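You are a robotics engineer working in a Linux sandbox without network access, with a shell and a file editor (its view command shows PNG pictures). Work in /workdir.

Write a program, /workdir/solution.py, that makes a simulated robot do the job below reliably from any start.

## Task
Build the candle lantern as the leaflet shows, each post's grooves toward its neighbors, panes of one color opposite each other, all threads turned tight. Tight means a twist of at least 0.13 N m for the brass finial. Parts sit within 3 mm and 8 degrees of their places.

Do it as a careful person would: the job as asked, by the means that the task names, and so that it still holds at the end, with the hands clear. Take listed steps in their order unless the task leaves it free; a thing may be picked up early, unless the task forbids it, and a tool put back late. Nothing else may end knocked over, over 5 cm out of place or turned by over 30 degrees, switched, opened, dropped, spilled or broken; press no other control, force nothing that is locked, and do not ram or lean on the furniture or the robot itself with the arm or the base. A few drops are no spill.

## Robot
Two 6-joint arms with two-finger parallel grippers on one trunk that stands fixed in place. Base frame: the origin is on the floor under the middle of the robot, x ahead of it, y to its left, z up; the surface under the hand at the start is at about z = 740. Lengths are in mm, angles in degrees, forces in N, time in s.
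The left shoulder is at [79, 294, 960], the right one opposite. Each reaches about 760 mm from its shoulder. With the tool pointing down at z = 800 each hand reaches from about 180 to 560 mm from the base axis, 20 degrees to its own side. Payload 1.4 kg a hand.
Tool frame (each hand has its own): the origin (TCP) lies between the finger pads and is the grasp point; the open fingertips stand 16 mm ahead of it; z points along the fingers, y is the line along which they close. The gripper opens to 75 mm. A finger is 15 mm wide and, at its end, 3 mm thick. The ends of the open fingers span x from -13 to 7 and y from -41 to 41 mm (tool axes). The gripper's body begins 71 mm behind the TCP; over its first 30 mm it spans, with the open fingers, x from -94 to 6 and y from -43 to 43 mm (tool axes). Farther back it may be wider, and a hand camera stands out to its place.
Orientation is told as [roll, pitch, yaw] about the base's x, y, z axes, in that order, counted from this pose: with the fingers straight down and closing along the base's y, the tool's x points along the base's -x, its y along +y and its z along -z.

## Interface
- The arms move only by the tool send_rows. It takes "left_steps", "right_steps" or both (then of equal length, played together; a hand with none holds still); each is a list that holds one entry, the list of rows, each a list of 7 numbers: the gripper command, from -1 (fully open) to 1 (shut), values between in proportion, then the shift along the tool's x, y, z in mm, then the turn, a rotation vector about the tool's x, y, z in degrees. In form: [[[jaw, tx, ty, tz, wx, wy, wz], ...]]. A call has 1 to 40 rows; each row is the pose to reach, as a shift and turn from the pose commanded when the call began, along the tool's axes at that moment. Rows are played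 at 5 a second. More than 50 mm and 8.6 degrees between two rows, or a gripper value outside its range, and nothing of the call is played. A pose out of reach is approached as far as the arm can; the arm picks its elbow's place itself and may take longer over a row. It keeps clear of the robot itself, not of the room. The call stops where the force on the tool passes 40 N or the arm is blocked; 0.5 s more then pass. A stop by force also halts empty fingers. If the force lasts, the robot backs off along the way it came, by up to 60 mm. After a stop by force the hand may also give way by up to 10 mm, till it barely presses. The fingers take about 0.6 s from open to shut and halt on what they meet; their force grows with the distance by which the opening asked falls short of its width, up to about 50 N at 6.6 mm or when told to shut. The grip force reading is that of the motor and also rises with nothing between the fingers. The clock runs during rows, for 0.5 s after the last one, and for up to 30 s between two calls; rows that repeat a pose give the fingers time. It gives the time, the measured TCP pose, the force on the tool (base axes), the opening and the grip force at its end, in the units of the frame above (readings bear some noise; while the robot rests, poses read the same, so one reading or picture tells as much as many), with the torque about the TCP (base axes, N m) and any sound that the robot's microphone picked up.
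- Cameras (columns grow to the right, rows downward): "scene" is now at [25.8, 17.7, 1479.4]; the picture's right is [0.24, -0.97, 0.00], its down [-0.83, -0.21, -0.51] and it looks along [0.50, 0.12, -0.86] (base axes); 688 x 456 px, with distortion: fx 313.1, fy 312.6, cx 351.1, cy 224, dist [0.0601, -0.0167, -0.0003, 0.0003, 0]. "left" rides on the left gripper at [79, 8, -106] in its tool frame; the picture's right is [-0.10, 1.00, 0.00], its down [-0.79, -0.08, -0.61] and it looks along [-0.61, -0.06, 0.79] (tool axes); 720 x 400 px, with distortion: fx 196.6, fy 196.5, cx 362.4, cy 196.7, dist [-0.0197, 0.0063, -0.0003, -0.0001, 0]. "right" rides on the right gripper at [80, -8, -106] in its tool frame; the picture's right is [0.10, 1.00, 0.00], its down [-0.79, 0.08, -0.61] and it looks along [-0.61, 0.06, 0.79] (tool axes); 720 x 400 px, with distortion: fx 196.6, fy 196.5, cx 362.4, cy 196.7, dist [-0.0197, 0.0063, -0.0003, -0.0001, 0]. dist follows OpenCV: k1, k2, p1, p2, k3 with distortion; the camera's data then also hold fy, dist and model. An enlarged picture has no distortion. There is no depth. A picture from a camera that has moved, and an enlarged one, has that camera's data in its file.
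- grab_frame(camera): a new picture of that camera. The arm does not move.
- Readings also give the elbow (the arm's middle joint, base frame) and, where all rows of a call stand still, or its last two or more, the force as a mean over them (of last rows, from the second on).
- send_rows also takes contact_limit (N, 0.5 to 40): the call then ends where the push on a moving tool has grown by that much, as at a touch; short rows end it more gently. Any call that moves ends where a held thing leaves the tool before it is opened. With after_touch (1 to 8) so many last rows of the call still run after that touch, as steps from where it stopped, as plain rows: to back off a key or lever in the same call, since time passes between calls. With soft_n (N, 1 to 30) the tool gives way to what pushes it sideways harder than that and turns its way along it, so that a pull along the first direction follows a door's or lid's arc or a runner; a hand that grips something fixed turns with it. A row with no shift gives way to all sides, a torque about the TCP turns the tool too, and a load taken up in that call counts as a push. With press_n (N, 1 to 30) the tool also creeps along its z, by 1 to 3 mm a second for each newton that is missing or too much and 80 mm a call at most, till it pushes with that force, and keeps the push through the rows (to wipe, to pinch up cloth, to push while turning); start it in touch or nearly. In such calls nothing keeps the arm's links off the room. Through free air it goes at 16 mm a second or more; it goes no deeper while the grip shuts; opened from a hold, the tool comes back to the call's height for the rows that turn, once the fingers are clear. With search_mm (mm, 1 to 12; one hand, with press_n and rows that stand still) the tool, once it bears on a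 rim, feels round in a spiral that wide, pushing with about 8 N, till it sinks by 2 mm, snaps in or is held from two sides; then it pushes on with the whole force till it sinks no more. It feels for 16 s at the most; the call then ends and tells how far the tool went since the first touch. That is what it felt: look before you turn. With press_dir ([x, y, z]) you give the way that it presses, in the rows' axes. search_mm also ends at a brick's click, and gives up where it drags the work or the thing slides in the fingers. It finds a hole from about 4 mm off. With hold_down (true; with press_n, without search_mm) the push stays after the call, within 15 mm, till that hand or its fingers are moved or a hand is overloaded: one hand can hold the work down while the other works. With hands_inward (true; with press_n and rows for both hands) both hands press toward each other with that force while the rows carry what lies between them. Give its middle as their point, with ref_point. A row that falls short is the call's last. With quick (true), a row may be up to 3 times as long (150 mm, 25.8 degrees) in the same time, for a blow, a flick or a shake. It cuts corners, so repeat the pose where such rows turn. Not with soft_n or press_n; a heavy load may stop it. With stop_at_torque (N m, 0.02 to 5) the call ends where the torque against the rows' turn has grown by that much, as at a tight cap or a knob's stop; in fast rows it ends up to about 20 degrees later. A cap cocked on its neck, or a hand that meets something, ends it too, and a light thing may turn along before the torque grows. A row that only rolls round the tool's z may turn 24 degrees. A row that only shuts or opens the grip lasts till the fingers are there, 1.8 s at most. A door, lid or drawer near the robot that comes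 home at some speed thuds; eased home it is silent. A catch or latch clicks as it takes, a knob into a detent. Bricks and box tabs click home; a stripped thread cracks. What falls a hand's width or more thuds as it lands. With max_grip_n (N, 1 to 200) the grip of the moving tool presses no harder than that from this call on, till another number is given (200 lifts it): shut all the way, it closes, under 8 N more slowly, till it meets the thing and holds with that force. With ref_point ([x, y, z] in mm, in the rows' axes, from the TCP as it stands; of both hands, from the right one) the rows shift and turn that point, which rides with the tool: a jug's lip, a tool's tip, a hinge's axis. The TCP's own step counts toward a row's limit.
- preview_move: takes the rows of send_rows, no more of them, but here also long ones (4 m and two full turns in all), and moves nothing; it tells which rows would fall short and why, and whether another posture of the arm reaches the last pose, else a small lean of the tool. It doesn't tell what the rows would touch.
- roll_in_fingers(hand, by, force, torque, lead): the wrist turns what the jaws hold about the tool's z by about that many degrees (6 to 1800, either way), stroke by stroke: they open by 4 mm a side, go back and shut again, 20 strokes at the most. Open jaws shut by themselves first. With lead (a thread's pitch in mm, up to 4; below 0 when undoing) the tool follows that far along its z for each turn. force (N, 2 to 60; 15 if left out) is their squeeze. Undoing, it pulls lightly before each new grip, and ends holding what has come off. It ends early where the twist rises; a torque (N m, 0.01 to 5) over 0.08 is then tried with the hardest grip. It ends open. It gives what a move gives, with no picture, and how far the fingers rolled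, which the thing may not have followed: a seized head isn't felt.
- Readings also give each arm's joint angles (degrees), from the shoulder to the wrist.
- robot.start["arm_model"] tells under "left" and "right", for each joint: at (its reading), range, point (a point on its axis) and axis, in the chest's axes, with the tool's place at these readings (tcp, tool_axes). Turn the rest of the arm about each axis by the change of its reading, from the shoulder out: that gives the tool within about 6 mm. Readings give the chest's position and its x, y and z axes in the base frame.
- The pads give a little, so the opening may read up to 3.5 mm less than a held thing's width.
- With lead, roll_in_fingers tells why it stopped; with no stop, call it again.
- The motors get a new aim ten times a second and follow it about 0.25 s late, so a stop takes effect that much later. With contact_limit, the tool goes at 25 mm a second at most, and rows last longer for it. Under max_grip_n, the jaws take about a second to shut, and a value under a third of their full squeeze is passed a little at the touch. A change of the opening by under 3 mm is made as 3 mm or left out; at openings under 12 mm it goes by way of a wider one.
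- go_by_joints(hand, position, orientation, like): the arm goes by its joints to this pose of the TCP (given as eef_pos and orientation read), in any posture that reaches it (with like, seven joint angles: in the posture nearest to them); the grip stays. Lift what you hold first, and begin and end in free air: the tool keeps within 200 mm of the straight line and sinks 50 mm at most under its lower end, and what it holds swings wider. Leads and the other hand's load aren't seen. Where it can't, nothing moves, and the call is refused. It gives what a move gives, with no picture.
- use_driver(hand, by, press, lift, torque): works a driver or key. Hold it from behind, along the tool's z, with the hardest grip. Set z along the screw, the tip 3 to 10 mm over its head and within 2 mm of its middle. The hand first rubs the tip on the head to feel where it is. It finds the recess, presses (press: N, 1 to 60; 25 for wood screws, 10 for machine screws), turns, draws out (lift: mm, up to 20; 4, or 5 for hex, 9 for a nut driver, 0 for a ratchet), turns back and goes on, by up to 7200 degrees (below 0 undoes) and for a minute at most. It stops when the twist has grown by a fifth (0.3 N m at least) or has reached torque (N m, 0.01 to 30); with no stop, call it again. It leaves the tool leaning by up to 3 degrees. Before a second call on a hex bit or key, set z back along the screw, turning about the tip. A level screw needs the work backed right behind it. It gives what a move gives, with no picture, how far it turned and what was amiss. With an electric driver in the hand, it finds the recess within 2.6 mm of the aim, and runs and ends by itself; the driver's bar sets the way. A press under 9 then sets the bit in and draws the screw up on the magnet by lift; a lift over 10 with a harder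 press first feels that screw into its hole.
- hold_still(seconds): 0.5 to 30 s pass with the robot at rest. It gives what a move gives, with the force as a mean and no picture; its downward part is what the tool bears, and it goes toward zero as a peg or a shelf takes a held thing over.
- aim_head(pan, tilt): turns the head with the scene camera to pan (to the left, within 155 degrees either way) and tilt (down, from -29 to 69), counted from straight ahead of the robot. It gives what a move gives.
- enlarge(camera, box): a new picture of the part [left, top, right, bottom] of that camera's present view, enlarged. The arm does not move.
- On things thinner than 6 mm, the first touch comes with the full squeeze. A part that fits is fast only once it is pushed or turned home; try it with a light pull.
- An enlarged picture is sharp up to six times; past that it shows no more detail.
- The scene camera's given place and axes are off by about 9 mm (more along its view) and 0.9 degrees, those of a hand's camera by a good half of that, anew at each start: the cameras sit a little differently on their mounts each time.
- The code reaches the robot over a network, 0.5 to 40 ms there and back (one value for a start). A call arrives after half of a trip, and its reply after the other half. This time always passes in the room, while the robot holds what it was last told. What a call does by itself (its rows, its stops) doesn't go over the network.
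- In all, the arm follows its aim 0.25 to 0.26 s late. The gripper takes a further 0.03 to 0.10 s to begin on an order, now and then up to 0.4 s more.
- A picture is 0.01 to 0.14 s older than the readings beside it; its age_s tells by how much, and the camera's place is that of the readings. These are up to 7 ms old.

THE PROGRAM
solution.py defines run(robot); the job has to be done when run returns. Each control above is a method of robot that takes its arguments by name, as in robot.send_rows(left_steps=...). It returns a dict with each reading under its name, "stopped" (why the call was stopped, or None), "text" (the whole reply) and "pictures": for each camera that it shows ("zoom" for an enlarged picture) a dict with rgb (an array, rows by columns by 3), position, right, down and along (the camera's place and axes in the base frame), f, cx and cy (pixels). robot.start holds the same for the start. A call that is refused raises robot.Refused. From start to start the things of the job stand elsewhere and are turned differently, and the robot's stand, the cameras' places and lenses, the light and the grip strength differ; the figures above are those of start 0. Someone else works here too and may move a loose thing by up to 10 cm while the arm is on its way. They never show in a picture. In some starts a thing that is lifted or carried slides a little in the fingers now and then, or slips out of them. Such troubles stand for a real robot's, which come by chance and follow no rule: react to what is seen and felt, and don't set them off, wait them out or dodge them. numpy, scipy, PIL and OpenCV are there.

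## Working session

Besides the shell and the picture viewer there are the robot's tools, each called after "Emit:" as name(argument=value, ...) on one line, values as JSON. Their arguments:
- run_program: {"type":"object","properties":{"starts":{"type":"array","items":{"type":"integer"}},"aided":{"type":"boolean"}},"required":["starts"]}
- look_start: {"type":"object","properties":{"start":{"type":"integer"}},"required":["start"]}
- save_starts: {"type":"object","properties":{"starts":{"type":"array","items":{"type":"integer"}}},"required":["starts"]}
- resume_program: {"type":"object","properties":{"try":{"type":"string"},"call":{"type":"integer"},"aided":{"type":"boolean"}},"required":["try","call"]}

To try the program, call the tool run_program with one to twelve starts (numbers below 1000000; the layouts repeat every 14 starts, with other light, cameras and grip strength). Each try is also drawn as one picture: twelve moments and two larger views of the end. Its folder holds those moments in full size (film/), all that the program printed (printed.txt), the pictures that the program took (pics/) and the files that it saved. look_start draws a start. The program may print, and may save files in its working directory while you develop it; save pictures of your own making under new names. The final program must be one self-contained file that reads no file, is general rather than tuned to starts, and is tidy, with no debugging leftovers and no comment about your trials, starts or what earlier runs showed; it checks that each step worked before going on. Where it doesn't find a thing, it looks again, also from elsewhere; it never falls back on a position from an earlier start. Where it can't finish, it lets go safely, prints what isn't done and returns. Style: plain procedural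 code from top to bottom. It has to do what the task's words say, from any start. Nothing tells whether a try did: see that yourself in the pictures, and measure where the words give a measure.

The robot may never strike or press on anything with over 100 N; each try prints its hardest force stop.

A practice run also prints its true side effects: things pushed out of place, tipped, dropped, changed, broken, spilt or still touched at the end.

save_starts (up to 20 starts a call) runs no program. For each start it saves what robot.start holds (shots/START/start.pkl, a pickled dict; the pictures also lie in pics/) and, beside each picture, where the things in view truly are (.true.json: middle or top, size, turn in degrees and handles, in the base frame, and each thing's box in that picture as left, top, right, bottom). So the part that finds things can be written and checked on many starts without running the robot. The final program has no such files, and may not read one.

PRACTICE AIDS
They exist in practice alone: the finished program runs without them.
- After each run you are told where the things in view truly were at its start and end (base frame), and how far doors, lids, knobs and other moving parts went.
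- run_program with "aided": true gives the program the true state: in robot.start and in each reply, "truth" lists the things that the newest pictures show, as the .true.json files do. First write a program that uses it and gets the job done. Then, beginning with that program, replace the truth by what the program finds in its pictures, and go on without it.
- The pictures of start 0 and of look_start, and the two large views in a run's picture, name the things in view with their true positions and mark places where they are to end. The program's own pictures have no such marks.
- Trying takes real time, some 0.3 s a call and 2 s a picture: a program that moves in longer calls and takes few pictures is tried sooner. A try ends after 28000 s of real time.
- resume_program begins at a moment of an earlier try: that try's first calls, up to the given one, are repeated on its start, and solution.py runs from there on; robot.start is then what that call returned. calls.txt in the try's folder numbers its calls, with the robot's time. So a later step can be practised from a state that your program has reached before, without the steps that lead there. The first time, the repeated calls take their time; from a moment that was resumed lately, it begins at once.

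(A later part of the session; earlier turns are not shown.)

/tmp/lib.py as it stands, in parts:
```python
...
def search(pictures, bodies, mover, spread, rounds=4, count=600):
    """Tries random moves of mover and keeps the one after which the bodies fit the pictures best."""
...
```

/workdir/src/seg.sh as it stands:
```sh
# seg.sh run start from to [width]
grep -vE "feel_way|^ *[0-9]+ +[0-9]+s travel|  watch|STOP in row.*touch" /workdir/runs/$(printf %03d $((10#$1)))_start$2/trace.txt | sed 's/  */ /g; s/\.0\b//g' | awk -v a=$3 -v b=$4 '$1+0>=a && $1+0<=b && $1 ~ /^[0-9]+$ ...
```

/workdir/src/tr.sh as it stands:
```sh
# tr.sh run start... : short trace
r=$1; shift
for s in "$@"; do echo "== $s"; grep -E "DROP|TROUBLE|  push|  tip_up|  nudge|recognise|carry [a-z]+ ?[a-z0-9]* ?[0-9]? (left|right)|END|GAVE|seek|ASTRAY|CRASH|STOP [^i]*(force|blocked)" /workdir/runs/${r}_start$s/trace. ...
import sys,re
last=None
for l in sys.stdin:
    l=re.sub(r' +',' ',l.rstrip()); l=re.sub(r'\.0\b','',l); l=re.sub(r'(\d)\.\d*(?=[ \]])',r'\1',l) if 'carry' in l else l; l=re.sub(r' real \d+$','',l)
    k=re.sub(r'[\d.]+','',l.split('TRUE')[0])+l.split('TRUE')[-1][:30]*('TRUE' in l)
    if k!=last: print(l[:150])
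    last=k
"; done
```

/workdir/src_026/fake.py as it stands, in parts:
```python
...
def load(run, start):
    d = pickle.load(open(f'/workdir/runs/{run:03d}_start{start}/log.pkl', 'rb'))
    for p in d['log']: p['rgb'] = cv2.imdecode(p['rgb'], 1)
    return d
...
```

```bash
cd /workdir/runs; for d in 04[58]_* 050_*; do grep -B400 "STOP stopped in row.*held thing left" $d/trace.txt >/dev/null && python3 - $d <<'E'
import sys,re
L=open(sys.argv[1]+'/trace.txt').read().split('\n'); last=None
for l in L:
    if re.search(r's carry .* (left|right) tilt',l): last=l
    if 'take width' in l: tk=l
    if 'STOP stopped in row' in l and 'held thing' in l: print(sys.argv[1], re.sub(' +',' ',last)[:46], '|', re.sub(' +',' ',tk)[:10], '|', re.sub(' +',' ',l)[:36])
E
done; cat ../src/p5_find.py
```

```text
045_start85  88 115s carry frame right tilt 10 cost 4.3 to |  98 132s t |  100 136s STOP stopped in row 5 (rig
045_start85  305 409s carry post 3 right tilt 30 cost 0.9  |  316 426s  |  318 430s STOP stopped in row 7 (rig
045_start87  901 1124s carry finial 1 right tilt 35 cost 2 |  912 1147s |  914 1150s STOP stopped in row 4 (ri
045_start87  978 1275s carry finial 1 right tilt 50 cost 2 |  989 1297s |  993 1306s STOP stopped in row 1 (ri
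045_start94  215 273s carry post 3 right tilt 45 cost 1.3  |  226 291s  |  227 293s STOP stopped in row 7 (rig
048_start102  129 179s carry frame right tilt 10 cost 4.2 t |  139 193s  |  142 201s STOP stopped in row 3 (rig
048_start108  107 133s carry base left tilt 20 cost 0.1 to  |  118 152s  |  120 158s STOP stopped in row 14 (le
050_start110  638 792s carry pane 1 left tilt 50 cost 2.6 t |  649 815s  |  651 818s STOP stopped in row 7 (lef
050_start114  444 603s carry post 3 right tilt 35 cost 4.1  |  455 620s  |  462 627s STOP stopped in row 5 (rig
050_start114  536 733s carry pane 1 left tilt 25 cost 0.6 t |  546 747s  |  553 754s STOP stopped in row 4 (lef
050_start116  107 142s carry base left tilt 20 cost 0.1 to  |  118 160s  |  120 165s STOP stopped in row 6 (lef
050_start118  254 332s carry post 2 right tilt 25 cost 0.8  |  265 349s  |  272 356s STOP stopped in row 7 (rig
# ---------------------------------------------------------------- finding things

WORK_AREA = np.stack(np.meshgrid(np.arange(150., 900, 6), np.arange(-560., 620, 6), TABLE), -1).reshape(-1, 3)
SYMMETRY = {'leaflet': 120, 'base': 90, 'frame': 90, 'holder': 180, 'rack': 360}
LOOSE = ['rack', 'holder', 'base', 'frame', 'leaflet', 'cup', 'candle'] + ['finial %d' % i for i in range(4)]


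def lay_out_model():
    """Enters all things of the job; they stay nowhere until they are found."""
    for name in LOOSE:
        add_body(name, name.split()[0], NOWHERE)
    for i in range(4):
        add_body('post %d' % i, 'post', PEG_SEATS[i], world.bodies['holder'])
        add_body('pane %d' % i, PANES[i // 2], SLOT_SEATS[i], world.bodies['rack'])


def distance_to_arms(points):
    return np.min([length(points[..., :2] - shoulder(hand)[:2]) for hand in SIDE], 0)


def floor_points(ignore=()):
    """A search tree of the points of the table that things other than these stand over."""
    return cKDTree(skin_points(standing_but([b for root in ignore for b in family(root)]))[:, :2])


def pattern(root):
    """Coloured points and upper edges of a body and its load, in its own frame, and points just beside it."""
    paint, edges, skin = {}, [], []
    for body in family(root):
        T, form = inverse(where(root)) @ where(body), body.shape
        upper = form.paint[form.paint[:, 2] >= form.paint[:, 2].max() / 2]
        paint.setdefault(form.colour, []).append(apply(T, upper * (.9, .9, 1)))
        level = (form.points[:, 2] >= upper[:, 2].min()) & (np.abs(form.ways[:, 2]) < .1)
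        edges.append(np.hstack([apply(T, form.points[level]), form.ways[level] @ T[:3, :3].T]))
        skin.append(apply(T, form.skin))
    edges = thin(np.vstack(edges), 80)
    beside = world.random.uniform(-1, 1, (2000, 3)) * (root.shape.box[0] + (16, 16, 0))
    beside = thin(beside[cKDTree(np.vstack(skin)).query(beside)[0] > 9], 50)
    return Record(edges=edges[:, :3], ways=edges[:, 3:], beside=beside,
                  paint={colour: thin(np.vstack(points), 50) for colour, points in paint.items()})


def vacant_pixels(picture, root):
    """The part of a picture that no other known thing covers."""
    vacant, back = np.ones(picture.size[::-1], np.uint8), inverse(where(picture.camera))
    for body in things():
        if found(body) and lineage(body)[-1] is not root:
            for solid in body.shape.solids:
                seen = apply(back @ where(body), solid)
                if seen[:, 2].min() > 25:
                    cv2.fillConvexPoly(vacant, cv2.convexHull(project(picture, seen).astype(np.int32)), 0)
    return cv2.erode(vacant, np.ones((5, 5)))


def likely_places(picture, root, count):
    """The poses on the table at which a body fits the picture best."""
    marks, back, vacant = pattern(root), inverse(where(picture.camera)), vacant_pixels(picture, root)
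    own = colour_map(picture, root.shape.colour) * vacant
    others = [b for b in things() if b is not root and b.parent is None and found(b)]
    places = WORK_AREA[(distance_to_arms(WORK_AREA) < 740 + .4 * root.shape.radius) & (room_on_table(WORK_AREA) > -15)]
    places = places[inside(picture, apply(back, places), 0)]
    if others and len(places):
        taken = cKDTree(np.vstack([apply(where(b), b.shape.paint)[:, :2] for b in others]))
        places = places[taken.query(places[:, :2])[0] > min(root.shape.box[0, :2].min() - 6, 40)]
    if root.kind in SYMMETRY:
        colour, points = list(marks.paint.items())[-1]
        likeness = colour_map(picture, colour) * vacant
        shares = piecewise(lambda p: lookup(picture, likeness, apply(back, p[:, None] + points * (.7, .7, 1))).mean(-1), places, 2000)
        places = places[np.argsort(-shares)[:900]]

    def score(T):
        spill = 0 if root.kind == 'candle' else lookup(picture, own, apply(back @ T, marks.beside)).mean(-1)
        return sum(match(picture, marks, back @ T, 6, vacant)) - .7 * spill

    span = 360 if root.kind == 'base' and len(family(root)) > 3 else SYMMETRY.get(root.kind, 1)
    yaws = np.arange(-150, span - 150, 3 if root.kind == 'leaflet' else 9)
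    poses = upright(places[:, None], yaws).reshape(-1, 4, 4)
    scores, best = piecewise(score, poses, 1000), []
    while len(best) < count and len(scores):
        best.append(poses[scores.argmax()])
        far = length(poses[:, :3, 3] - best[-1][:3, 3]) > max(root.shape.radius / 4, 20)
        poses, scores = poses[far], scores[far]
    return best


def tell_colour(pictures, pane):
    top = apply(where(pane), prism(circle(35) * (1, 0), 100, 112))
    pane.kind = max(PANES, key=lambda kind: sum(
        lookup(p, colour_map(p, SHAPES[kind].colour), apply(inverse(where(p.camera)), top)).sum() for p in pictures))
    pane.shape = SHAPES[pane.kind]


def notch_marks(picture, post, moves):
    """For moves of a post, how much more its top looks notched toward +x and +y than toward -x and -y."""
    seen = apply(inverse(where(picture.camera)) @ where(post), TOP_GRID.reshape(-1, 3))
    shown = (inside(picture, seen) & unhidden(blockers(picture), seen)).reshape(TOP_GRID.shape[:2])
    colours = cv2.blur(np.log(lookup(picture, picture.smooth, seen) + 10).reshape(TOP_GRID.shape), (4, 4))
    spots = apply(moves[..., None, :, :] @ QUARTERS, [(7.3, 0, 0), (7.3, 6.3, 0), (7.3, -6.3, 0)])
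    spots = tuple(np.moveaxis((spots[..., :2] * 2 + 32).round().clip(0, 64).astype(int), -1, 0))
    middle, left, right = np.moveaxis(colours[spots], -2, 0)
    marks = np.clip(np.minimum(length(middle - left), length(middle - right)) / .35 - length(left - right), 0, 1)
    return np.where(cv2.erode(shown.astype(np.uint8), np.ones((5, 5)))[spots].all(-1), marks, .4) @ (1, 1, -1, -1)


def face_grooves(pictures, post):
    """Turns a post of the model so that its grooves lie where its top shows notches. Gives whether it had to."""
    yaws = np.arange(-180, 180, 90 if post.last is None or post.parent is world.bodies['base'] else 7.5)
    shifts = TOP_GRID[28:37:2, 28:37:2].reshape(-1, 3) * (1, 1, 0)
    scores = .3 * (np.abs(yaws) < 25)
    for picture in pictures:
        steep = unit(apply(inverse(where(post)), [spot(picture.camera)])[0] - POST_HEIGHT * UP)[2]
        marks = notch_marks(picture, post, upright(shifts[:, None], yaws)) - (length(shifts)[:, None] / 5) ** 2
        scores = scores + np.clip(3 * steep - .6, 0, 1) * marks.max(0)
    yaw = yaws[scores.argmax()] * (abs(yaws[scores.argmax()]) > 25)
    post.local = post.local @ upright(yaw=yaw)
    return yaw != 0


def stand_on_table(camera, root):
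    """Slides a body along the line of sight until it stands upright on the table."""
    eye, point = spot(camera), apply(where(root), [root.shape.middle])[0]
    height = root.shape.middle[2]
    point = eye + (point - eye) * (TABLE + height - eye[2]) / (point[2] - eye[2])
    root.local = upright(point, yaw_of(where(root))) @ pose(-root.shape.middle)


def confirm(camera, root):
    """Fits a body on the table to a close picture. Gives that picture if the body truly is there."""
    bodies, big = family(root), root.kind in SYMMETRY
    picture = snap(camera, corners_of(bodies), 10)
    search([picture], bodies, root, (3, 3, 5, .6, .6, 3) if big else (3, 3, 0, 0, 0, 0), 5, 400)
    freedom = {root.name: on_table(8, 3, 8, 1) if big else on_table(4, 1e-3)}
    for pane in bodies[1:] if root.kind == 'rack' else ():
        tell_colour([picture], pane)
        search([picture], [pane], pane, (1, .2, 0, 2.2, 0, .1), 3, 150)
        freedom[pane.name] = (1, .2, 1e-3, 1.5, .1, .2)
    fit([picture], bodies, freedom, (6, 4, 3, 2))
    for post in [b for b in bodies if b.kind == 'post']:
        face_grooves([picture], post)
    result = fit([picture], bodies, freedom, (2, 1.5, 1.2))
    colour = match(picture, template(picture, bodies), np.eye(4)[None], 0)[0][0]
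    stand_on_table(picture.camera, root)
    picture.maps.clear()
    return picture if result.overall > .45 and colour > .4 and sum(result.count.values()) > 12 else None


def find(picture, root):
    """Looks for a body all over a picture. Gives a close picture of it, or None."""
    root.local, tries = NOWHERE, []
    for T in likely_places(picture, root, 4 if root.kind in SYMMETRY else 8):
        root.local = T
        tries.append((search([picture], family(root), root, (4, 4, 0, 0, 0, 4 * (root.kind in SYMMETRY)), 4, 200), root.local))
    for _, T in sorted(tries, key=lambda t: -t[0])[:3]:
        root.local = T
        close = confirm(picture.camera.name, root)
        if close:
            return close
    root.local = NOWHERE
    return None


def overview():
    return mosaic('scene', prism(np.array([(200, -480), (200, 560), (800, -450), (800, 520)]), TABLE, TABLE + 120))


def note_table_outline(picture):
    """Finds the edges of the table, as far as they lie in the picture."""
    grid = np.stack(np.meshgrid(np.arange(120., 900, 5), np.arange(-620., 700, 5), TABLE), -1)[:, :, 0]
    seen = apply(inverse(where(picture.camera)), grid)
    top = (lookup(picture, colour_map(picture, 'table'), seen) > .4) & inside(picture, seen)
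    _, labels, sizes, _ = cv2.connectedComponentsWithStats(cv2.morphologyEx(top.astype(np.uint8), cv2.MORPH_OPEN, np.ones((5, 5))))
    world.table = ConvexHull(grid[labels == 1 + sizes[1:, cv2.CC_STAT_AREA].argmax()][:, :2]).equations


def level_camera(pictures, roots):
    """Corrects the scene camera's pose so that these bodies stand flat on the table."""
    freedom = {'scene': np.repeat((10, 1), 3), **{root.name: on_table(20, 3) for root in roots}}
    fit(pictures, [b for root in roots for b in family(root) if root.kind != 'rack' or b is root], freedom, (8, 6, 4, 3, 2, 1.5, 1.2))


def first_survey():
    park_both()
    command('aim_head', pan=5, tilt=55)
    rest()
    half = world.lenses['scene'].size / 2
    add_body('scene', 'camera', camera_pose(enlarged('scene', half, half)))
    lay_out_model()
    world.table = ConvexHull(rectangle(170, 400, 500, 50)).equations
    picture = overview()
    note_table_outline(picture)
    big = things('rack', 'holder', 'base', 'frame')
    close = [find(picture, root) for root in big]
    level_camera([p for p in close if p], [root for root in big if found(root)])
    for name in LOOSE[4:]:
        find(picture, world.bodies[name])


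def in_view(hand, T, points):
    """For poses of the hand, which of the points its camera sees past the fingers."""
    seen = apply(inverse(T @ world.bodies[hand].local), points)
    x, y = np.moveaxis(seen[..., :2] / np.maximum(seen[..., 2:], 1), -1, 0)
    return (seen[..., 2] > 60) & (np.abs(x) < 1.2) & (y > -.92) & (y < -.12)


def in_sight(eyes, points, around, near=8.):
    """For each eye, which of the points it has a free line of sight to."""
    ways = eyes[..., None, :] - points
    steps = np.arange(near, 200, 6.)[:, None] / length(ways)[..., None, None]
    return around.tree.query(points[:, None] + ways[..., None, :] * steps, distance_upper_bound=7)[0].min(-1) > 6


def random_hand_poses(hand, low, high, count):
    """Reachable poses with the tool in a box, and their joint angles."""
    position = world.random.uniform(low, high, (count, 3))
    yaw = bearing(position - shoulder(hand)) + world.random.uniform(-110, 110, count)
    T = tool(position, yaw, world.random.uniform(-10, 75, count)) @ pose(axes=about([1, 0, 0], world.random.normal(0, 14, count)))
    joints = joints_for(hand, T)
    reached = slack(hand, joints) > 5
    return T[reached], joints[reached]


def best_view(hand, points, weights):
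    """The joint angles from which the hand's camera sees most of these points, and which of them it sees."""
    T, joints = random_hand_poses(hand, (200, 200 * SIDE[hand] - 380, 950), (680, 200 * SIDE[hand] + 380, 1120), 6000)
    eyes, around = (T @ world.bodies[hand].local)[:, :3, 3], surroundings(hand)
    shown = in_view(hand, T, points) & (length(points - eyes[:, None]) < 1.5 * (eyes[:, None, 2] - TABLE))
    best = thin(np.argsort(-(shown @ weights))[:150], 60)
    best = best[clearance(hand, joints[best], loaded_bulk(hand), around, 45) > 40]
    if len(best) == 0:
        raise Trouble('the %s hand has nowhere to look from' % hand)
    shown = shown[best] & in_sight(eyes[best], points, around)
    return joints[best][(shown @ weights).argmax()], shown[(shown @ weights).argmax()]


def poses_facing(hand, point, count):
    """Reachable poses of the hand, well above the table, in which its camera faces a point, and their joint angles."""
    yaw = bearing(point - shoulder(hand)) + world.random.uniform(-130, 130, count)
    T = tool(np.zeros(3), yaw, world.random.uniform(-10, 85, count)) @ pose(axes=about(AHEAD, world.random.normal(0, 20, count)))
    seen = unit(world.random.uniform((-.9, -.75, 1), (.9, -.3, 1), (count, 1, 3))) * world.random.uniform(180, 460, (count, 1, 1))
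    T = pose(point - apply(T @ world.bodies[hand].local, seen)[:, 0]) @ T
    joints = joints_for(hand, T)
    reached = (slack(hand, joints) > 5) & (T[:, 2, 3] > TABLE + 100)
    return T[reached], joints[reached]


def watch(hand, points, across, postures=None, ignore=()):
    """Brings this hand's camera to where it sees these points, looking along across if it can.

    It keeps clear of the other arm in these postures. Where it finds no such place, it stays where it is.
    """
    middle = points.mean(0)
    T, joints = poses_facing(hand, middle, 9000)
    eyes = (T @ world.bodies[hand].local)[:, :3, 3]
    costs = 1 - np.abs(unit(middle - eyes) @ across) + np.abs(length(middle - eyes) - 230) / 400
    costs += np.maximum(20 - slack(hand, joints), 0) / 50 + 2 * (1 - in_view(hand, T, points).mean(-1))
    best = np.argsort(costs)[:900]
    costs[best] += 1.5 * (1 - in_sight(eyes[best], points, surroundings(hand, ignore, postures), 22).mean(-1))
    best = best[np.argsort(costs[best])]
    mover, around, tries = loaded_bulk(hand), surroundings(hand, postures=postures), 0
    for i in best:
        if tries < 4 and clearance(hand, joints[[i]], mover, around, 45)[0] > 40:
            tries += 1
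            if try_travel(hand, joints[i], 30):
                settle(hand)
                return
```

```bash
cd /workdir/src; sh tr.sh 050 113 | tail -22; sh tr.sh 050 117 | tail -32;  sh tr.sh 050 119 | tail -32
```

```text
 86 115s carry frame right tilt 10 cost 4 to [ 480 -314 740 -0 -0 -150]
 105 146s carry base left tilt 10 cost 0 to [310 0 740 0 0 180]
 126 180s carry cup left tilt 25 cost 2 to [ 0 0 16 0 0 -45]
 169 231s carry candle left tilt 30 cost 0 to [ 0 0 19 -0 -0 -90]
 219 294s carry post 2 right tilt 25 cost 0 to [ 50 50 15 0 0 180]
 263 352s carry post 3 right tilt 30 cost 0 to [ 50 -50 15 0 0 90]
 319 416s carry post 1 left tilt 35 cost 1 to [-50 -50 15 0 0 0]
 369 477s carry post 0 left tilt 40 cost 4 to [-50 50 15 0 0 180]
 387 501s DROP post 0 [447.9 43.8 882.6]
 413 532s recognise post 0 True [371.4 34.1 769.2] lean 90 fallen None score 1.25 TRUE []
 415 546s carry post 0 left tilt 100 cost 9 to [351 341 750 89 -6 -6]
 437 597s recognise post 0 True [339.6 280.8 748.7] lean 90 fallen None score 1.41 TRUE []
 437 597s carry post 0 left tilt 70 cost 1 to [ 342 280 740 -0 -0 -128]
 461 649s recognise post 0 True [343.7 277.4 802. ] lean 0 None score 1.40 TRUE []
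 461 649s carry post 0 left tilt 35 cost 1 to [-50 50 15 -0 -0 -90]
 518 724s carry pane 0 left tilt 25 cost 0 to [ 50 -0 20 -0 -0 -90]
 535 746s DROP pane 0 [415.4 377.2 807.2]
 561 775s recognise pane 0 True [480.2 358.1 758.5] lean 88 fallen None score 1.63 TRUE []
 563 791s carry pane 0 left tilt 30 cost 10 to [ 0 50 20 0 0 0]
 839 992s GAVE UP there is no way to set the pane 0 down
 839 992s persist TROUBLE there is no way to set the pane 0 down
 846 1020s END real 1255 cpu 131 MB 375
 455 595s carry post 0 right tilt 45 cost 4 to [ 50 50 15 -0 -0 -90]
 509 655s carry post 0 right tilt 20 cost 0 to [ 50 50 15 0 0 180]
 541 692s carry pane 0 left tilt 30 cost 0 to [ -0 -50 20 0 0 180]
 558 716s DROP pane 0 [290.4 190.9 934.4]
 561 719s travel TROUBLE the left arm was stopped: the held thing left the tool
 573 727s carry pane 0 left tilt 30 cost 0 to [ -0 -50 20 0 0 180]
 581 744s look TROUBLE the pane 0 is not where it was
 594 761s carry pane 0 left tilt 30 cost 0 to [ -0 -50 20 0 0 180]
 602 779s look TROUBLE the pane 0 is not where it was
 615 798s carry pane 0 left tilt 30 cost 0 to [ 0 -67 8 0 0 0 ]
 623 814s look TROUBLE the pane 0 is not where it was
 637 834s carry pane 0 left tilt 30 cost 0 to [ 0 -67 8 0 0 0 ]
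 645 850s look TROUBLE the pane 0 is not where it was
 658 867s carry pane 0 left tilt 30 cost 0 to [ 0 -67 8 0 0 0 ]
 666 883s look TROUBLE the pane 0 is not where it was
 680 903s carry pane 0 left tilt 30 cost 0 to [ 0 -67 8 0 0 0 ]
 688 918s look TROUBLE the pane 0 is not where it was
 701 935s carry pane 0 left tilt 30 cost 0 to [ 0 -67 8 0 0 0 ]
 709 951s look TROUBLE the pane 0 is not where it was
 723 969s carry pane 0 left tilt 30 cost 0 to [ 0 -67 8 0 0 0 ]
 731 986s look TROUBLE the pane 0 is not where it was
 745 1006s carry pane 0 left tilt 30 cost 0 to [ 0 -67 8 0 0 0 ]
 753 1022s look TROUBLE the pane 0 is not where it was
 766 1040s carry pane 0 left tilt 30 cost 0 to [ 0 -67 8 0 0 0 ]
 774 1056s look TROUBLE the pane 0 is not where it was
 788 1075s carry pane 0 left tilt 30 cost 0 to [ 0 -67 8 0 0 0 ]
 796 1092s look TROUBLE the pane 0 is not where it was
 796 1092s GAVE UP the pane 0 is not where it was
 796 1092s persist TROUBLE the pane 0 is not where it was
 797 1097s carry pane 0 left tilt 30 cost 0 to [ 0 -67 8 0 0 0 ]
 805 1102s look TROUBLE the pane 0 is not where it was
 812 1132s END real 1237 cpu 138 MB 313
 695 1018s carry pane 0 left tilt 70 cost 3 to [ -0 -50 20 0 0 180]
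 705 1032s take TROUBLE the fingers did not get the pane 0
 729 1065s recognise pane 0 False TRUE []
 734 1070s recognise pane 0 True [795.4 567.9 747.5] lean 88 fallen None score 0.72 TRUE []
 736 1085s nudge False
 754 1100s recognise pane 0 True [727.4 569.3 782.6] lean 52 fallen None score 0.70 TRUE []
 755 1106s carry pane 0 left tilt 30 cost 1 to [ -0 -50 20 0 0 -0]
 765 1119s take TROUBLE the fingers did not get the pane 0
 789 1150s recognise pane 0 True [804.2 567.2 747.6] lean 89 fallen None score 0.79 TRUE []
 791 1168s nudge False
 809 1181s recognise pane 0 True [799.2 564. 748.9] lean 88 fallen None score 0.78 TRUE []
 810 1188s nudge False
 831 1211s recognise pane 0 True [798.3 569.5 744.5] lean 90 fallen None score 0.78 TRUE []
 833 1227s nudge False
 854 1250s recognise pane 0 True [800. 576.7 749.4] lean 86 fallen None score 0.81 TRUE []
 856 1265s nudge False
 874 1278s recognise pane 0 True [802.3 570.2 742.5] lean 90 fallen None score 0.64 TRUE []
 875 1284s nudge False
 896 1307s recognise pane 0 False TRUE []
 901 1313s recognise pane 0 True [800.4 570.7 743.4] lean 90 fallen None score 0.62 TRUE []
 903 1329s nudge False
 924 1351s recognise pane 0 False TRUE []
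 929 1356s seek_from_above ['pane 0']
 951 1400s recognise pane 0 False TRUE []
1002 1498s recognise pane 0 False TRUE []
1024 1546s recognise pane 0 True [797. 562.5 746.3] lean 89 fallen None score 0.73 TRUE []
1026 1561s nudge False
1044 1574s recognise pane 0 True [782.9 578. 749.6] lean 89 fallen None score 0.51 TRUE []
1045 1581s nudge False
1045 1581s GAVE UP there is no way to reach the pane 0
1045 1581s persist TROUBLE there is no way to reach the pane 0
1045 1581s END real 1861 cpu 315 MB 476
```

```bash
cd /workdir/src; sh tr.sh 050 111 | tail -42 | head -30; sh tr.sh 050 115 | tail -28;  sh tr.sh 050 118 | tail -36
```

```text
1197 1918s recognise finial 2 False TRUE []
1314 2138s recognise finial 2 True [426.9 129.2 752. ] lean 89 fallen None score 0.35 TRUE []
1315 2146s carry pane 0 left tilt 26 cost 2 to [ 0 -67 8 0 0 0 ]
1323 2160s look TROUBLE the pane 0 is not where it was
1344 2191s recognise finial 2 False TRUE []
1352 2200s seek_from_above ['finial 2']
1363 2222s recognise finial 2 False TRUE []
1477 2424s recognise finial 2 True [432.3 122.1 750.8] lean 141 fallen None score 0.24 TRUE []
1478 2432s carry pane 0 left tilt 26 cost 2 to [ 0 -67 8 0 0 0 ]
1486 2446s look TROUBLE the pane 0 is not where it was
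1506 2476s recognise finial 2 False TRUE []
1518 2494s seek_from_above ['finial 2']
1529 2517s recognise finial 2 False TRUE []
1644 2734s carry pane 0 left tilt 26 cost 2 to [ 0 -67 8 0 0 0 ]
1652 2747s look TROUBLE the pane 0 is not where it was
1673 2777s recognise finial 2 False TRUE []
1685 2793s seek_from_above ['finial 2']
1696 2814s recognise finial 2 False TRUE []
1806 3012s recognise finial 2 True [463.3 625.7 756.3] lean 49 fallen None score 0.57 TRUE []
1807 3022s carry pane 0 left tilt 26 cost 2 to [ 0 -67 8 0 0 0 ]
1815 3036s look TROUBLE the pane 0 is not where it was
1837 3070s recognise finial 2 False TRUE []
1843 3077s seek_from_above ['finial 2']
1852 3098s recognise finial 2 False TRUE []
1906 3188s recognise finial 2 True [468.5 626.1 756.2] lean 43 fallen None score 0.53 TRUE []
1907 3201s carry pane 0 left tilt 26 cost 2 to [ 0 -67 8 0 0 0 ]
1915 3215s look TROUBLE the pane 0 is not where it was
1936 3246s recognise finial 2 False TRUE []
1944 3255s seek_from_above ['finial 2']
1954 3275s recognise finial 2 False TRUE []
 87 110s carry frame right tilt 10 cost 4 to [ 360 -332 740 -0 -0 -120]
 106 141s carry finial 0 left tilt 15 cost 4 to [348 412 740 0 0 30]
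 126 179s carry base left tilt 20 cost 0 to [330 10 740 -0 -0 -90]
 146 209s carry cup left tilt 25 cost 2 to [ 0 0 16 -0 -0 -105]
 189 260s carry candle left tilt 30 cost 0 to [ 0 0 19 0 0 -45]
 210 295s DROP candle [332.4 18.1 893.2]
 213 301s feel_way TROUBLE the candle slipped out of the fingers
 237 336s recognise candle True [332.2 17.1 793.9] lean 0 base score 1.17 TRUE []
 239 352s carry candle left tilt 30 cost 0 to [ 0 0 19 0 0 105]
 282 405s carry post 3 right tilt 25 cost 0 to [ 50 -50 15 0 0 90]
 326 461s carry post 0 left tilt 35 cost 1 to [-50 -50 15 0 0 0]
 375 522s carry post 2 left tilt 55 cost 1 to [-50 50 15 -0 -0 -90]
 431 582s carry post 1 right tilt 35 cost 4 to [50 50 15 0 0 90]
 449 608s DROP post 1 [381.2 -35.4 929.7]
 476 641s recognise post 1 False TRUE []
 490 664s recognise post 1 True [381.9 -33.1 818.4] lean 0 base score 0.84 TRUE []
 492 679s carry post 1 left tilt 20 cost 0 to [ 50 50 15 0 0 180]
 523 716s carry pane 0 left tilt 25 cost 0 to [ -0 -50 20 0 0 180]
 572 775s carry pane 1 left tilt 35 cost 3 to [ 0 50 20 0 0 180]
 590 803s DROP pane 1 [478.9 293.2 824.8]
 593 806s travel TROUBLE the left arm was stopped: the held thing left the tool
 605 815s carry pane 1 left tilt 35 cost 0 to [ 0 50 20 0 0 180]
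 613 834s look TROUBLE the pane 1 is not where it was
 626 852s carry pane 1 left tilt 35 cost 0 to [ 0 50 20 0 0 180]
 634 870s look TROUBLE the pane 1 is not where it was
 743 938s GAVE UP there is no way to set the pane 1 down
 743 938s persist TROUBLE there is no way to set the pane 1 down
 749 964s END real 1078 cpu 123 MB 360
 182 233s DROP candle [534. 293.7 773.8]
 209 268s recognise candle True [534.2 293.1 774. ] lean 0 None score 0.76 TRUE []
 211 285s carry candle left tilt 30 cost 0 to [ 0 0 19 -0 -0 -90]
 254 332s carry post 2 right tilt 25 cost 0 to [ 50 50 15 0 0 180]
 295 383s recognise post 2 True [ 515.3 -193.8 759.4] lean 85 fallen None score 0.88 TRUE []
 297 400s carry post 2 right tilt 70 cost 2 to [ 534 -452 740 0 0 127]
 307 415s take TROUBLE the fingers did not get the post 2
 331 449s recognise post 2 True [ 551.5 -207.5 760.3] lean 81 fallen None score 0.87 TRUE []
 333 465s carry post 2 right tilt 30 cost 4 to [ 534 -452 740 0 0 -0]
 357 509s recognise post 2 True [ 532.7 -458.5 802. ] lean 0 None score 0.69 TRUE []
 357 509s carry post 3 right tilt 25 cost 0 to [ 50 50 15 0 0 180]
 396 560s DROP post 3 [277.2 -56.1 900.3]
 399 564s feel_way TROUBLE the post 3 slipped out of the fingers
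 425 598s recognise post 3 False TRUE []
 450 640s seek_from_above ['post 3']
 466 676s recognise post 3 False TRUE []
 655 1052s recognise post 3 True [280.1 -70.9 822.1] lean 4 fallen None score 0.45 TRUE []
 657 1065s carry post 3 left tilt 20 cost 1 to [480 184 740 0 0 -6]
 681 1113s recognise post 3 True [472.4 176. 802. ] lean 0 None score 0.90 TRUE []
 681 1113s carry post 3 left tilt 25 cost 0 to [ 50 -50 15 0 0 90]
 700 1150s look TROUBLE the base is not where it was
 721 1168s seek_from_above ['base']
 801 1266s carry post 3 left tilt 25 cost 2 to [480 256 740 0 0 54]
 814 1291s recognise post 3 True [480.6 253.2 802. ] lean 0 None score 1.13 TRUE []
 844 1334s recognise post 2 False TRUE []
 851 1343s recognise post 2 True [ 532.8 -458.6 802. ] lean 0 None score 0.77 TRUE []
 851 1343s seek_from_above ['base', 'post 2']
 952 1448s seek_from_above ['base']
1050 1549s seek_from_above ['base']
1254 1751s recognise post 2 False TRUE []
1261 1760s recognise post 2 True [ 532.2 -458.1 802. ] lean 0 None score 0.73 TRUE []
1261 1760s seek_from_above ['base', 'post 2']
1362 1874s seek_from_above ['base']
1540 2061s GAVE UP the base is not in sight
1540 2061s persist TROUBLE the base is not in sight
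1540 2061s END real 2226 cpu 404 MB 459
```

```bash
cd /workdir/src; cat p3_move.py; sh seg.sh 50 117 541 582; cat > /tmp/op.py <<'E'
import pickle,sys
class Record: pass
import __main__; __main__.Record=Record
for r in sys.argv[1:]:
    d=pickle.load(open('/workdir/runs/%s/log.pkl'%r,'rb'))
    o=[]
    for c,s in sorted(d['states'].items()):
        s=pickle.loads(s); o+=[(c,h[0],round(a['opening'],1)) for h,a in s['arms'].items() if a['jaw']>.99]
    print(r,o[:14])
E
python3 /tmp/op.py 050_start117 050_start111 050_start115 050_start110 050_start114 050_start116 050_start119
```

```text
# ---------------------------------------------------------------- moving

def command(name, **arguments):
    try:
        reply = getattr(world.robot, name)(**arguments)
    except world.robot.Refused as refusal:
        raise Trouble('the robot refused: %s' % refusal)
    if 'clock' in reply:
        world.reply = reply
        note_readings()
    return reply


def read_pose(hand):
    axes = Rotation.from_euler('xyz', world.reply[hand + '_orientation'], degrees=True).as_matrix()
    return pose(world.reply[hand + '_eef_pos'], axes @ FINGERS_DOWN)


def note_readings():
    for hand, arm in world.arms.items():
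        joints = solve_joints(hand, read_pose(hand))
        if np.isnan(joints).any():
            joints = np.delete(world.reply[hand + '_joint angles'], 2)
        arm.readings, arm.joints = joints, true_joints(hand, joints, arm.errors)
        arm.opening = world.reply[hand + '_grip_width']
        arm.force = np.array(world.reply[hand + '_force'])
        arm.body.local = tool_at(hand, arm.joints)
        arm.body.shape = hand_shape(SIDE[hand], round(max(arm.opening, 0)))


def hand_pose(hand):
    return world.arms[hand].body.local


def aim_of(hand):
    """The true pose that the arm was last told to take."""
    arm = world.arms[hand]
    readings = solve_joints(hand, arm.aim)
    return hand_pose(hand) if np.isnan(readings).any() else tool_at(hand, true_joints(hand, readings, arm.errors))


def load_of(hand):
    return next((b for b in things() if b.parent is world.arms[hand].grip), None)


def astray(hand, aim, give):
    miss = to_six(inverse(aim) @ read_pose(hand))
    return length(miss[:3]) > give or length(miss[3:]) > .8 * give


def play(hand, joints, give=10., **options):
    """Sends the arm through these true joint angles. Gives the reason if it was stopped, or fell short by more than give."""
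    arm = world.arms[hand]
    if np.isnan(joints).any():
        raise Trouble('a pose is out of reach')
    poses = chain(hand, joints - deviation(hand, joints, arm.errors))[0]
    for first in range(0, len(poses), 40):
        part = poses[first:first + 40]
        rows = [[arm.jaw] + row for row in to_six(inverse(arm.aim) @ part).tolist()]
        stopped = command('send_rows', **{hand + '_steps': [rows]}, **options)['stopped']
        if not stopped and astray(hand, part[-1], give):
            rest()
            stopped = 'it fell short' if astray(hand, part[-1], give) else None
        if stopped:
            note_stop(hand, part, stopped)
            return stopped
        arm.aim = part[-1]
    return None


def note_stop(hand, poses, reason):
    """After a stop the commanded pose is the measured one; after a touch that was asked for, it lies on the rows' line."""
    arm = world.arms[hand]
    ends = np.concatenate([arm.aim[None], poses])
    arm.aim, arm.rests = read_pose(hand), 1
    if 'as was asked' in reason:
        line = np.concatenate([ends[:1]] + [between(a, b, .3) for a, b in zip(ends, ends[1:])])[:, :3, 3]
        arm.aim[:3, 3] = line[length(line - arm.aim[:3, 3]).argmin()]


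def settle(hand):
    """Lets the arm come to rest. Rows count from the commanded pose, which is not told: the readings refine it."""
    arm = world.arms[hand]
    rest()
    arm.rests = min(arm.rests + 1, 12)
    gain = np.repeat((max(1 / arm.rests, .6), 1 / arm.rests), 3)
    arm.aim = arm.aim @ from_six(gain * to_six(inverse(arm.aim) @ read_pose(hand)))


def glide(hand, T, step=20., **options):
    """Moves the tool along a straight line."""
    return play(hand, joints_for(hand, between(aim_of(hand), T, step)), **options)


def set_jaws(hand, opening, rows=1, **options):
    arm = world.arms[hand]
    arm.jaw = float(np.clip(1 - 2 * opening / 75, -1, 1))
    command('send_rows', **{hand + '_steps': [[[arm.jaw, 0, 0, 0, 0, 0, 0]] * rows]}, **options)


def rest(seconds=.5):
    command('hold_still', seconds=seconds)


def as_read(hand, joints):
    """Points on the hand and the middles of the arm's balls, where the robot itself takes them to be."""
    T, points = chain(hand, joints - deviation(hand, joints, world.arms[hand].errors))
    return apply(T, hand_shape(SIDE[hand], 60).skin[::11]), along_links(points)[..., 7:, :]


def surroundings(hand, ignore=(), postures=None):
    """Points on all that this arm must keep clear of. The other arm counts as it stands, or in these postures."""
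    other, ball = OTHER[hand], skin_of(prism(circle(BALL, count=6), -BALL / 2, BALL / 2), 30)
    points = [skin_points(standing_but(ignore))]
    middles = [(0, 0, z) for z in range(750, 1450, 50)] + [shoulder(h) - z * UP for h in SIDE for z in (0, 50, 100)]
    guarded = [NOWHERE[None, :3, 3]]
    for joints in [world.arms[other].joints] if postures is None else postures:
        move = tool_at(other, joints) @ inverse(hand_pose(other))
        points.append(apply(move, skin_points(family(world.arms[other].body))))
        middles += list(arm_balls(other, joints))
        skin, links = as_read(other, joints)
        guarded += [skin, (links[:, None] + ball).reshape(-1, 3)]
    points = np.vstack(points + [(np.array(middles)[:, None] + ball).reshape(-1, 3)])
    return Record(points=points, tree=cKDTree(points), guarded=cKDTree(np.vstack(guarded)))


def stack_faces(faces):
    most = max(len(f) for f in faces)
    return np.array([f[np.arange(most) % len(f)] for f in faces])


def bulk(solids):
    corners = np.vstack(solids)
    return Record(faces=stack_faces([faces_of(s) for s in solids]), corners=corners, low=corners.min(0), high=corners.max(0))


def hand_bulk(hand, opening):
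    return bulk(hand_shape(SIDE[hand], round(opening)).solids)


def loaded_bulk(hand):
    arm = world.arms[hand]
    loads = [apply(inverse(hand_pose(hand)) @ where(b), b.shape.box) for b in family(arm.body)[1:]]
    return bulk(arm.body.shape.solids + loads)


def guard_gap(hand, joints, around):
    """How far the arm is from the zones round the pedestal and the other arm, which the robot will not enter."""
    skin, links = as_read(hand, joints)
    gaps = [(np.abs(skin) - PEDESTAL).max(-1).min(-1)]
    gaps += [around.guarded.query(p, distance_upper_bound=reach + 25)[0].min(-1) - reach for p, reach in ((skin, 54), (links, 54 + BALL))]
    return np.min(gaps, 0)


def clearance(hand, joints, mover, around, most=30.):
    """For each set of joint angles, the gap between the arm and the table or the points around, up to most."""
    T = tool_at(hand, joints)
    height = apply(T, mover.corners)[..., 2].min(-1) - TABLE
    gaps = np.minimum(np.minimum(height + 3, 3 * height - 2), most)
    gaps = np.minimum(gaps, around.tree.query(arm_balls(hand, joints)[:, 8:], distance_upper_bound=BALL + most)[0].min(-1) - BALL)
    gaps = np.minimum(gaps, 3 * guard_gap(hand, joints, around))
    middles = apply(T, [(mover.low + mover.high) / 2])[:, 0]
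    for i, near in enumerate(around.tree.query_ball_point(middles, length(mover.high - mover.low) / 2 + most)):
        points = apply(inverse(T[i]), around.points[near])
        points = points[((points > mover.low - most) & (points < mover.high + most)).all(-1)]
        if len(points):
            gaps[i] = min(gaps[i], (mover.faces[..., :3] @ points.T + mover.faces[..., 3:]).max(1).min())
    return gaps


def sweep(hand, joints):
    """The places of the tool, the camera side of the hand and the elbow: their travel measures a move."""
    T, points = chain(hand, joints)
    return np.concatenate([apply(T, [(0, 0, 0), (90, 0, -110), (-90, 0, -60)]), points[..., 1:2, :]], -2)


def joint_steps(hand, start, end, step, turn=7.5):
    fine = start + (end - start) * np.linspace(0, 1, 13)[:, None]
    T = chain(hand, fine)[0]
    count = 12 * max(length(np.diff(sweep(hand, fine), axis=0)).max() / step,
                     length(to_six(inverse(T[:-1]) @ T[1:])[:, 3:]).max() / turn, 1e-3)
    count = int(np.ceil(count))
    return start + (end - start) * (np.arange(1, count + 1) / count)[:, None]


def find_route(hand, goal, margin):
    """Joint angles to pass through on a free way to the goal, or None."""
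    start = world.arms[hand].joints
    mover, around = loaded_bulk(hand), surroundings(hand)
    ends = np.array([start, goal])
    end_gaps, end_sweeps = clearance(hand, ends, mover, around, margin), sweep(hand, ends)

    def free(joints):
        away = length(sweep(hand, joints)[:, None] - end_sweeps).max(-1)
        need = np.minimum((np.maximum(end_gaps, -1) - 2 + .15 * away).min(-1), margin)
        return clearance(hand, joints, mover, around, margin) >= need - 1e-6

    def passable(a, b):
        steps = joint_steps(hand, a, b, 14.)
        return all(free(steps[k::4]).all() for k in range(min(4, len(steps))))

    if passable(start, goal):
        return [goal]
    for spread in (12, 25, 40):
        share = np.clip(world.random.uniform(-.3, 1.3, (90, 1)), 0, 1)
        vias = start + (goal - start) * share + world.random.normal((0, -1, 0, 0, 0, 0), .7, (90, 6)) * spread
        vias = np.vstack([vias, *joints_for(hand, raised(tool_at(hand, ends), spread * np.array([[1], [3]])))])
        vias = vias[slack(hand, vias) > 2]
        nodes = np.vstack([ends, vias[free(vias)]])
        places = sweep(hand, nodes)
        cost = length(places[:, None] - places).max(-1) + np.abs(nodes[:, None] - nodes).max(-1) + 20
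        cost[0, 1] = cost[1, 0] = np.inf
        checked = set()
        for _ in range(60):
            distance, before = dijkstra(cost, indices=1, return_predecessors=True)
            if np.isinf(distance[0]):
                break
            way = [0]
            while way[-1] != 1:
                way.append(before[way[-1]])
            for a, b in zip(way, way[1:]):
                if (a, b) not in checked and not passable(nodes[a], nodes[b]):
                    cost[a, b] = cost[b, a] = np.inf
                    break
                checked.add((a, b))
            else:
                return nodes[way[1:]]
    return None


def forget_drift(hand):
    """Drops the correction that the last look made to the arm's pose: it holds only near there."""
    arm = world.arms[hand]
    arm.errors = arm_errors(hand, arm.errors.values)
    note_readings()


def try_travel(hand, goal, margin):
    """Takes the arm to these joint angles, round all that is known. Gives whether it got there."""
    arm = world.arms[hand]
    for _ in range(2):
        forget_drift(hand)
        route = None if np.isnan(goal).any() else find_route(hand, goal, margin)
        if route is None:
            return False
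        ends, step = [arm.joints] + list(route), 30. if load_of(hand) else 45.
        stopped = play(hand, np.vstack([joint_steps(hand, a, b, step) for a, b in zip(ends, ends[1:])]))
        check_hold(hand)
        if not stopped:
            return True
        if stopped != 'it fell short' or length(arm.force) > 10:
            raise Trouble('the %s arm was stopped: %s' % (hand, stopped))
    return False


def travel(hand, goal):
    if not (try_travel(hand, goal, 22) or try_travel(hand, goal, 12)):
        raise Trouble('no free way for the %s arm' % hand)


def park(hand):
    """Swings the arm aside, out of the way and out of the scene camera's view."""
    goal = joints_for(hand, tool(shoulder(hand) + (20, 270 * SIDE[hand], 90), 85 * SIDE[hand], 30))
    if np.abs(goal - world.arms[hand].joints).max() > 10:
        travel(hand, goal)


def park_both():
    """Parks the empty hand first; one that is boxed in has its turn after the other."""
    first, second = sorted(SIDE, key=lambda hand: load_of(hand) is not None)
    try:
        park(first)
    except Trouble:
        park(second)
        park(first)
    park(second)


def begin(robot):
    world.robot, world.reply = robot, robot.start
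    world.bodies.clear()
    for camera, picture in robot.start['pictures'].items():
        world.lenses[camera] = Record(size=np.array(picture['rgb'].shape[1::-1]), f=picture['f'],
                                      centre=np.array([picture['cx'], picture['cy']]), k1=picture.get('dist', [0])[0],
                                      table=np.array([210., 205., 185.]))
    for hand in SIDE:
        body = add_body(hand + ' hand', 'hand', read_pose(hand))
        mount = inverse(read_pose(hand)) @ camera_pose(robot.start['pictures'][hand])
        add_body(hand, 'camera', mount, body)
        world.arms[hand] = Record(body=body, grip=add_body(hand + ' grip', 'grip', pose(), body), mount=mount,
                                  aim=read_pose(hand), rests=1, jaw=-1., calibrated=False, goal=None, tries=0,
                                  errors=arm_errors(hand, ERROR_MEAN))
    note_readings()


 541 692s persist fit_panes 
 541 692s carry pane 0 left tilt 30 cost 0.6 to [ -0. -50. 20. 0. 0. 180.] real 813
 546 699s look l n2 rack 0.88/1028 pane 0 0.87/261 drift 1.5/0.2 off 1.8 at [ -0.2 -67.3 8. 2.4 -0. -0.2]
 551 706s take width 4.2
 556 710s draw_out [1.31, 0.92]
 558 716s DROP pane 0 [290.4 190.9 934.4]
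 559 717s STOP None ['heard: crash, thud'] [-1.5 0.4 -0.7]
 561 719s travel TROUBLE the left arm was stopped: the held thing left the tool
 561 719s carry TROUBLE the left arm was stopped: the held thing left the tool
 561 719s regroup None 
 573 727s carry pane 0 left tilt 30 cost 0.4 to [ -0. -50. 20. 0. 0. 180.] real 858
 581 744s look TROUBLE the pane 0 is not where it was
 581 744s carry TROUBLE the pane 0 is not where it was
 581 744s regroup pane 0 
050_start117 [(297, 'r', 0.0), (333, 'r', 19.5), (345, 'r', 19.5), (561, 'l', 1.0), (573, 'l', 1.0), (581, 'l', 1.0), (594, 'l', 1.0), (602, 'l', 1.0), (615, 'l', 1.0), (623, 'l', 1.0), (637, 'l', 1.0), (645, 'l', 1.0), (658, 'l', 1.0), (666, 'l', 1.0)]
050_start111 [(503, 'l', 0.8), (659, 'l', 0.8), (667, 'l', 0.8), (818, 'l', 0.8), (826, 'l', 0.8), (987, 'l', 0.8), (995, 'l', 0.8), (1148, 'l', 0.8), (1156, 'l', 0.8), (1315, 'l', 0.8), (1323, 'l', 0.8), (1478, 'l', 0.8), (1486, 'l', 0.8), (1644, 'l', 0.8)]
050_start115 [(213, 'l', 0.0), (452, 'r', 0.0), (593, 'l', 1.1), (605, 'l', 1.1), (613, 'l', 1.1), (626, 'l', 1.1), (634, 'l', 1.1), (647, 'l', 1.1), (659, 'l', 1.1), (671, 'l', 1.1), (683, 'l', 1.1), (695, 'l', 1.1), (707, 'l', 1.1), (719, 'l', 1.1)]
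050_start110 [(461, 'r', 19.4), (547, 'l', 3.8), (559, 'l', 3.8), (651, 'l', 0.0)]
050_start114 [(156, 'r', 0.0), (462, 'r', 0.0), (553, 'l', 0.0)]
050_start116 [(120, 'l', 0.0)]
050_start119 [(416, 'r', 0.0), (557, 'l', 0.0), (705, 'l', 0.0), (765, 'l', 0.0)]
```

```bash
cd /workdir/runs; grep -l "crash" */trace.txt | head -20; grep -E -A3 "DROP pane" */trace.txt | grep -E "DROP|heard" | sed 's/  */ /g' | cut -c1-120 | head -70
```

```text
050_start117/trace.txt
050_start110/trace.txt: 544 689s DROP pane 0 [343.5 391.9 782.4]
050_start111/trace.txt: 500 646s DROP pane 0 [336.2 246.2 812.6]
050_start113/trace.txt: 535 746s DROP pane 0 [415.4 377.2 807.2]
050_start115/trace.txt: 590 803s DROP pane 1 [478.9 293.2 824.8]
050_start117/trace.txt: 558 716s DROP pane 0 [290.4 190.9 934.4]
050_start117/trace.txt- 559 717s STOP None ['heard: crash, thud'] [-1.5 0.4 -0.7]
050_start119/trace.txt: 554 766s DROP pane 0 [192.3 67.3 930.3]
050_start119/trace.txt- 555 767s STOP None ['heard: thud, thud'] [ 0.7 -0.9 1.1]
```

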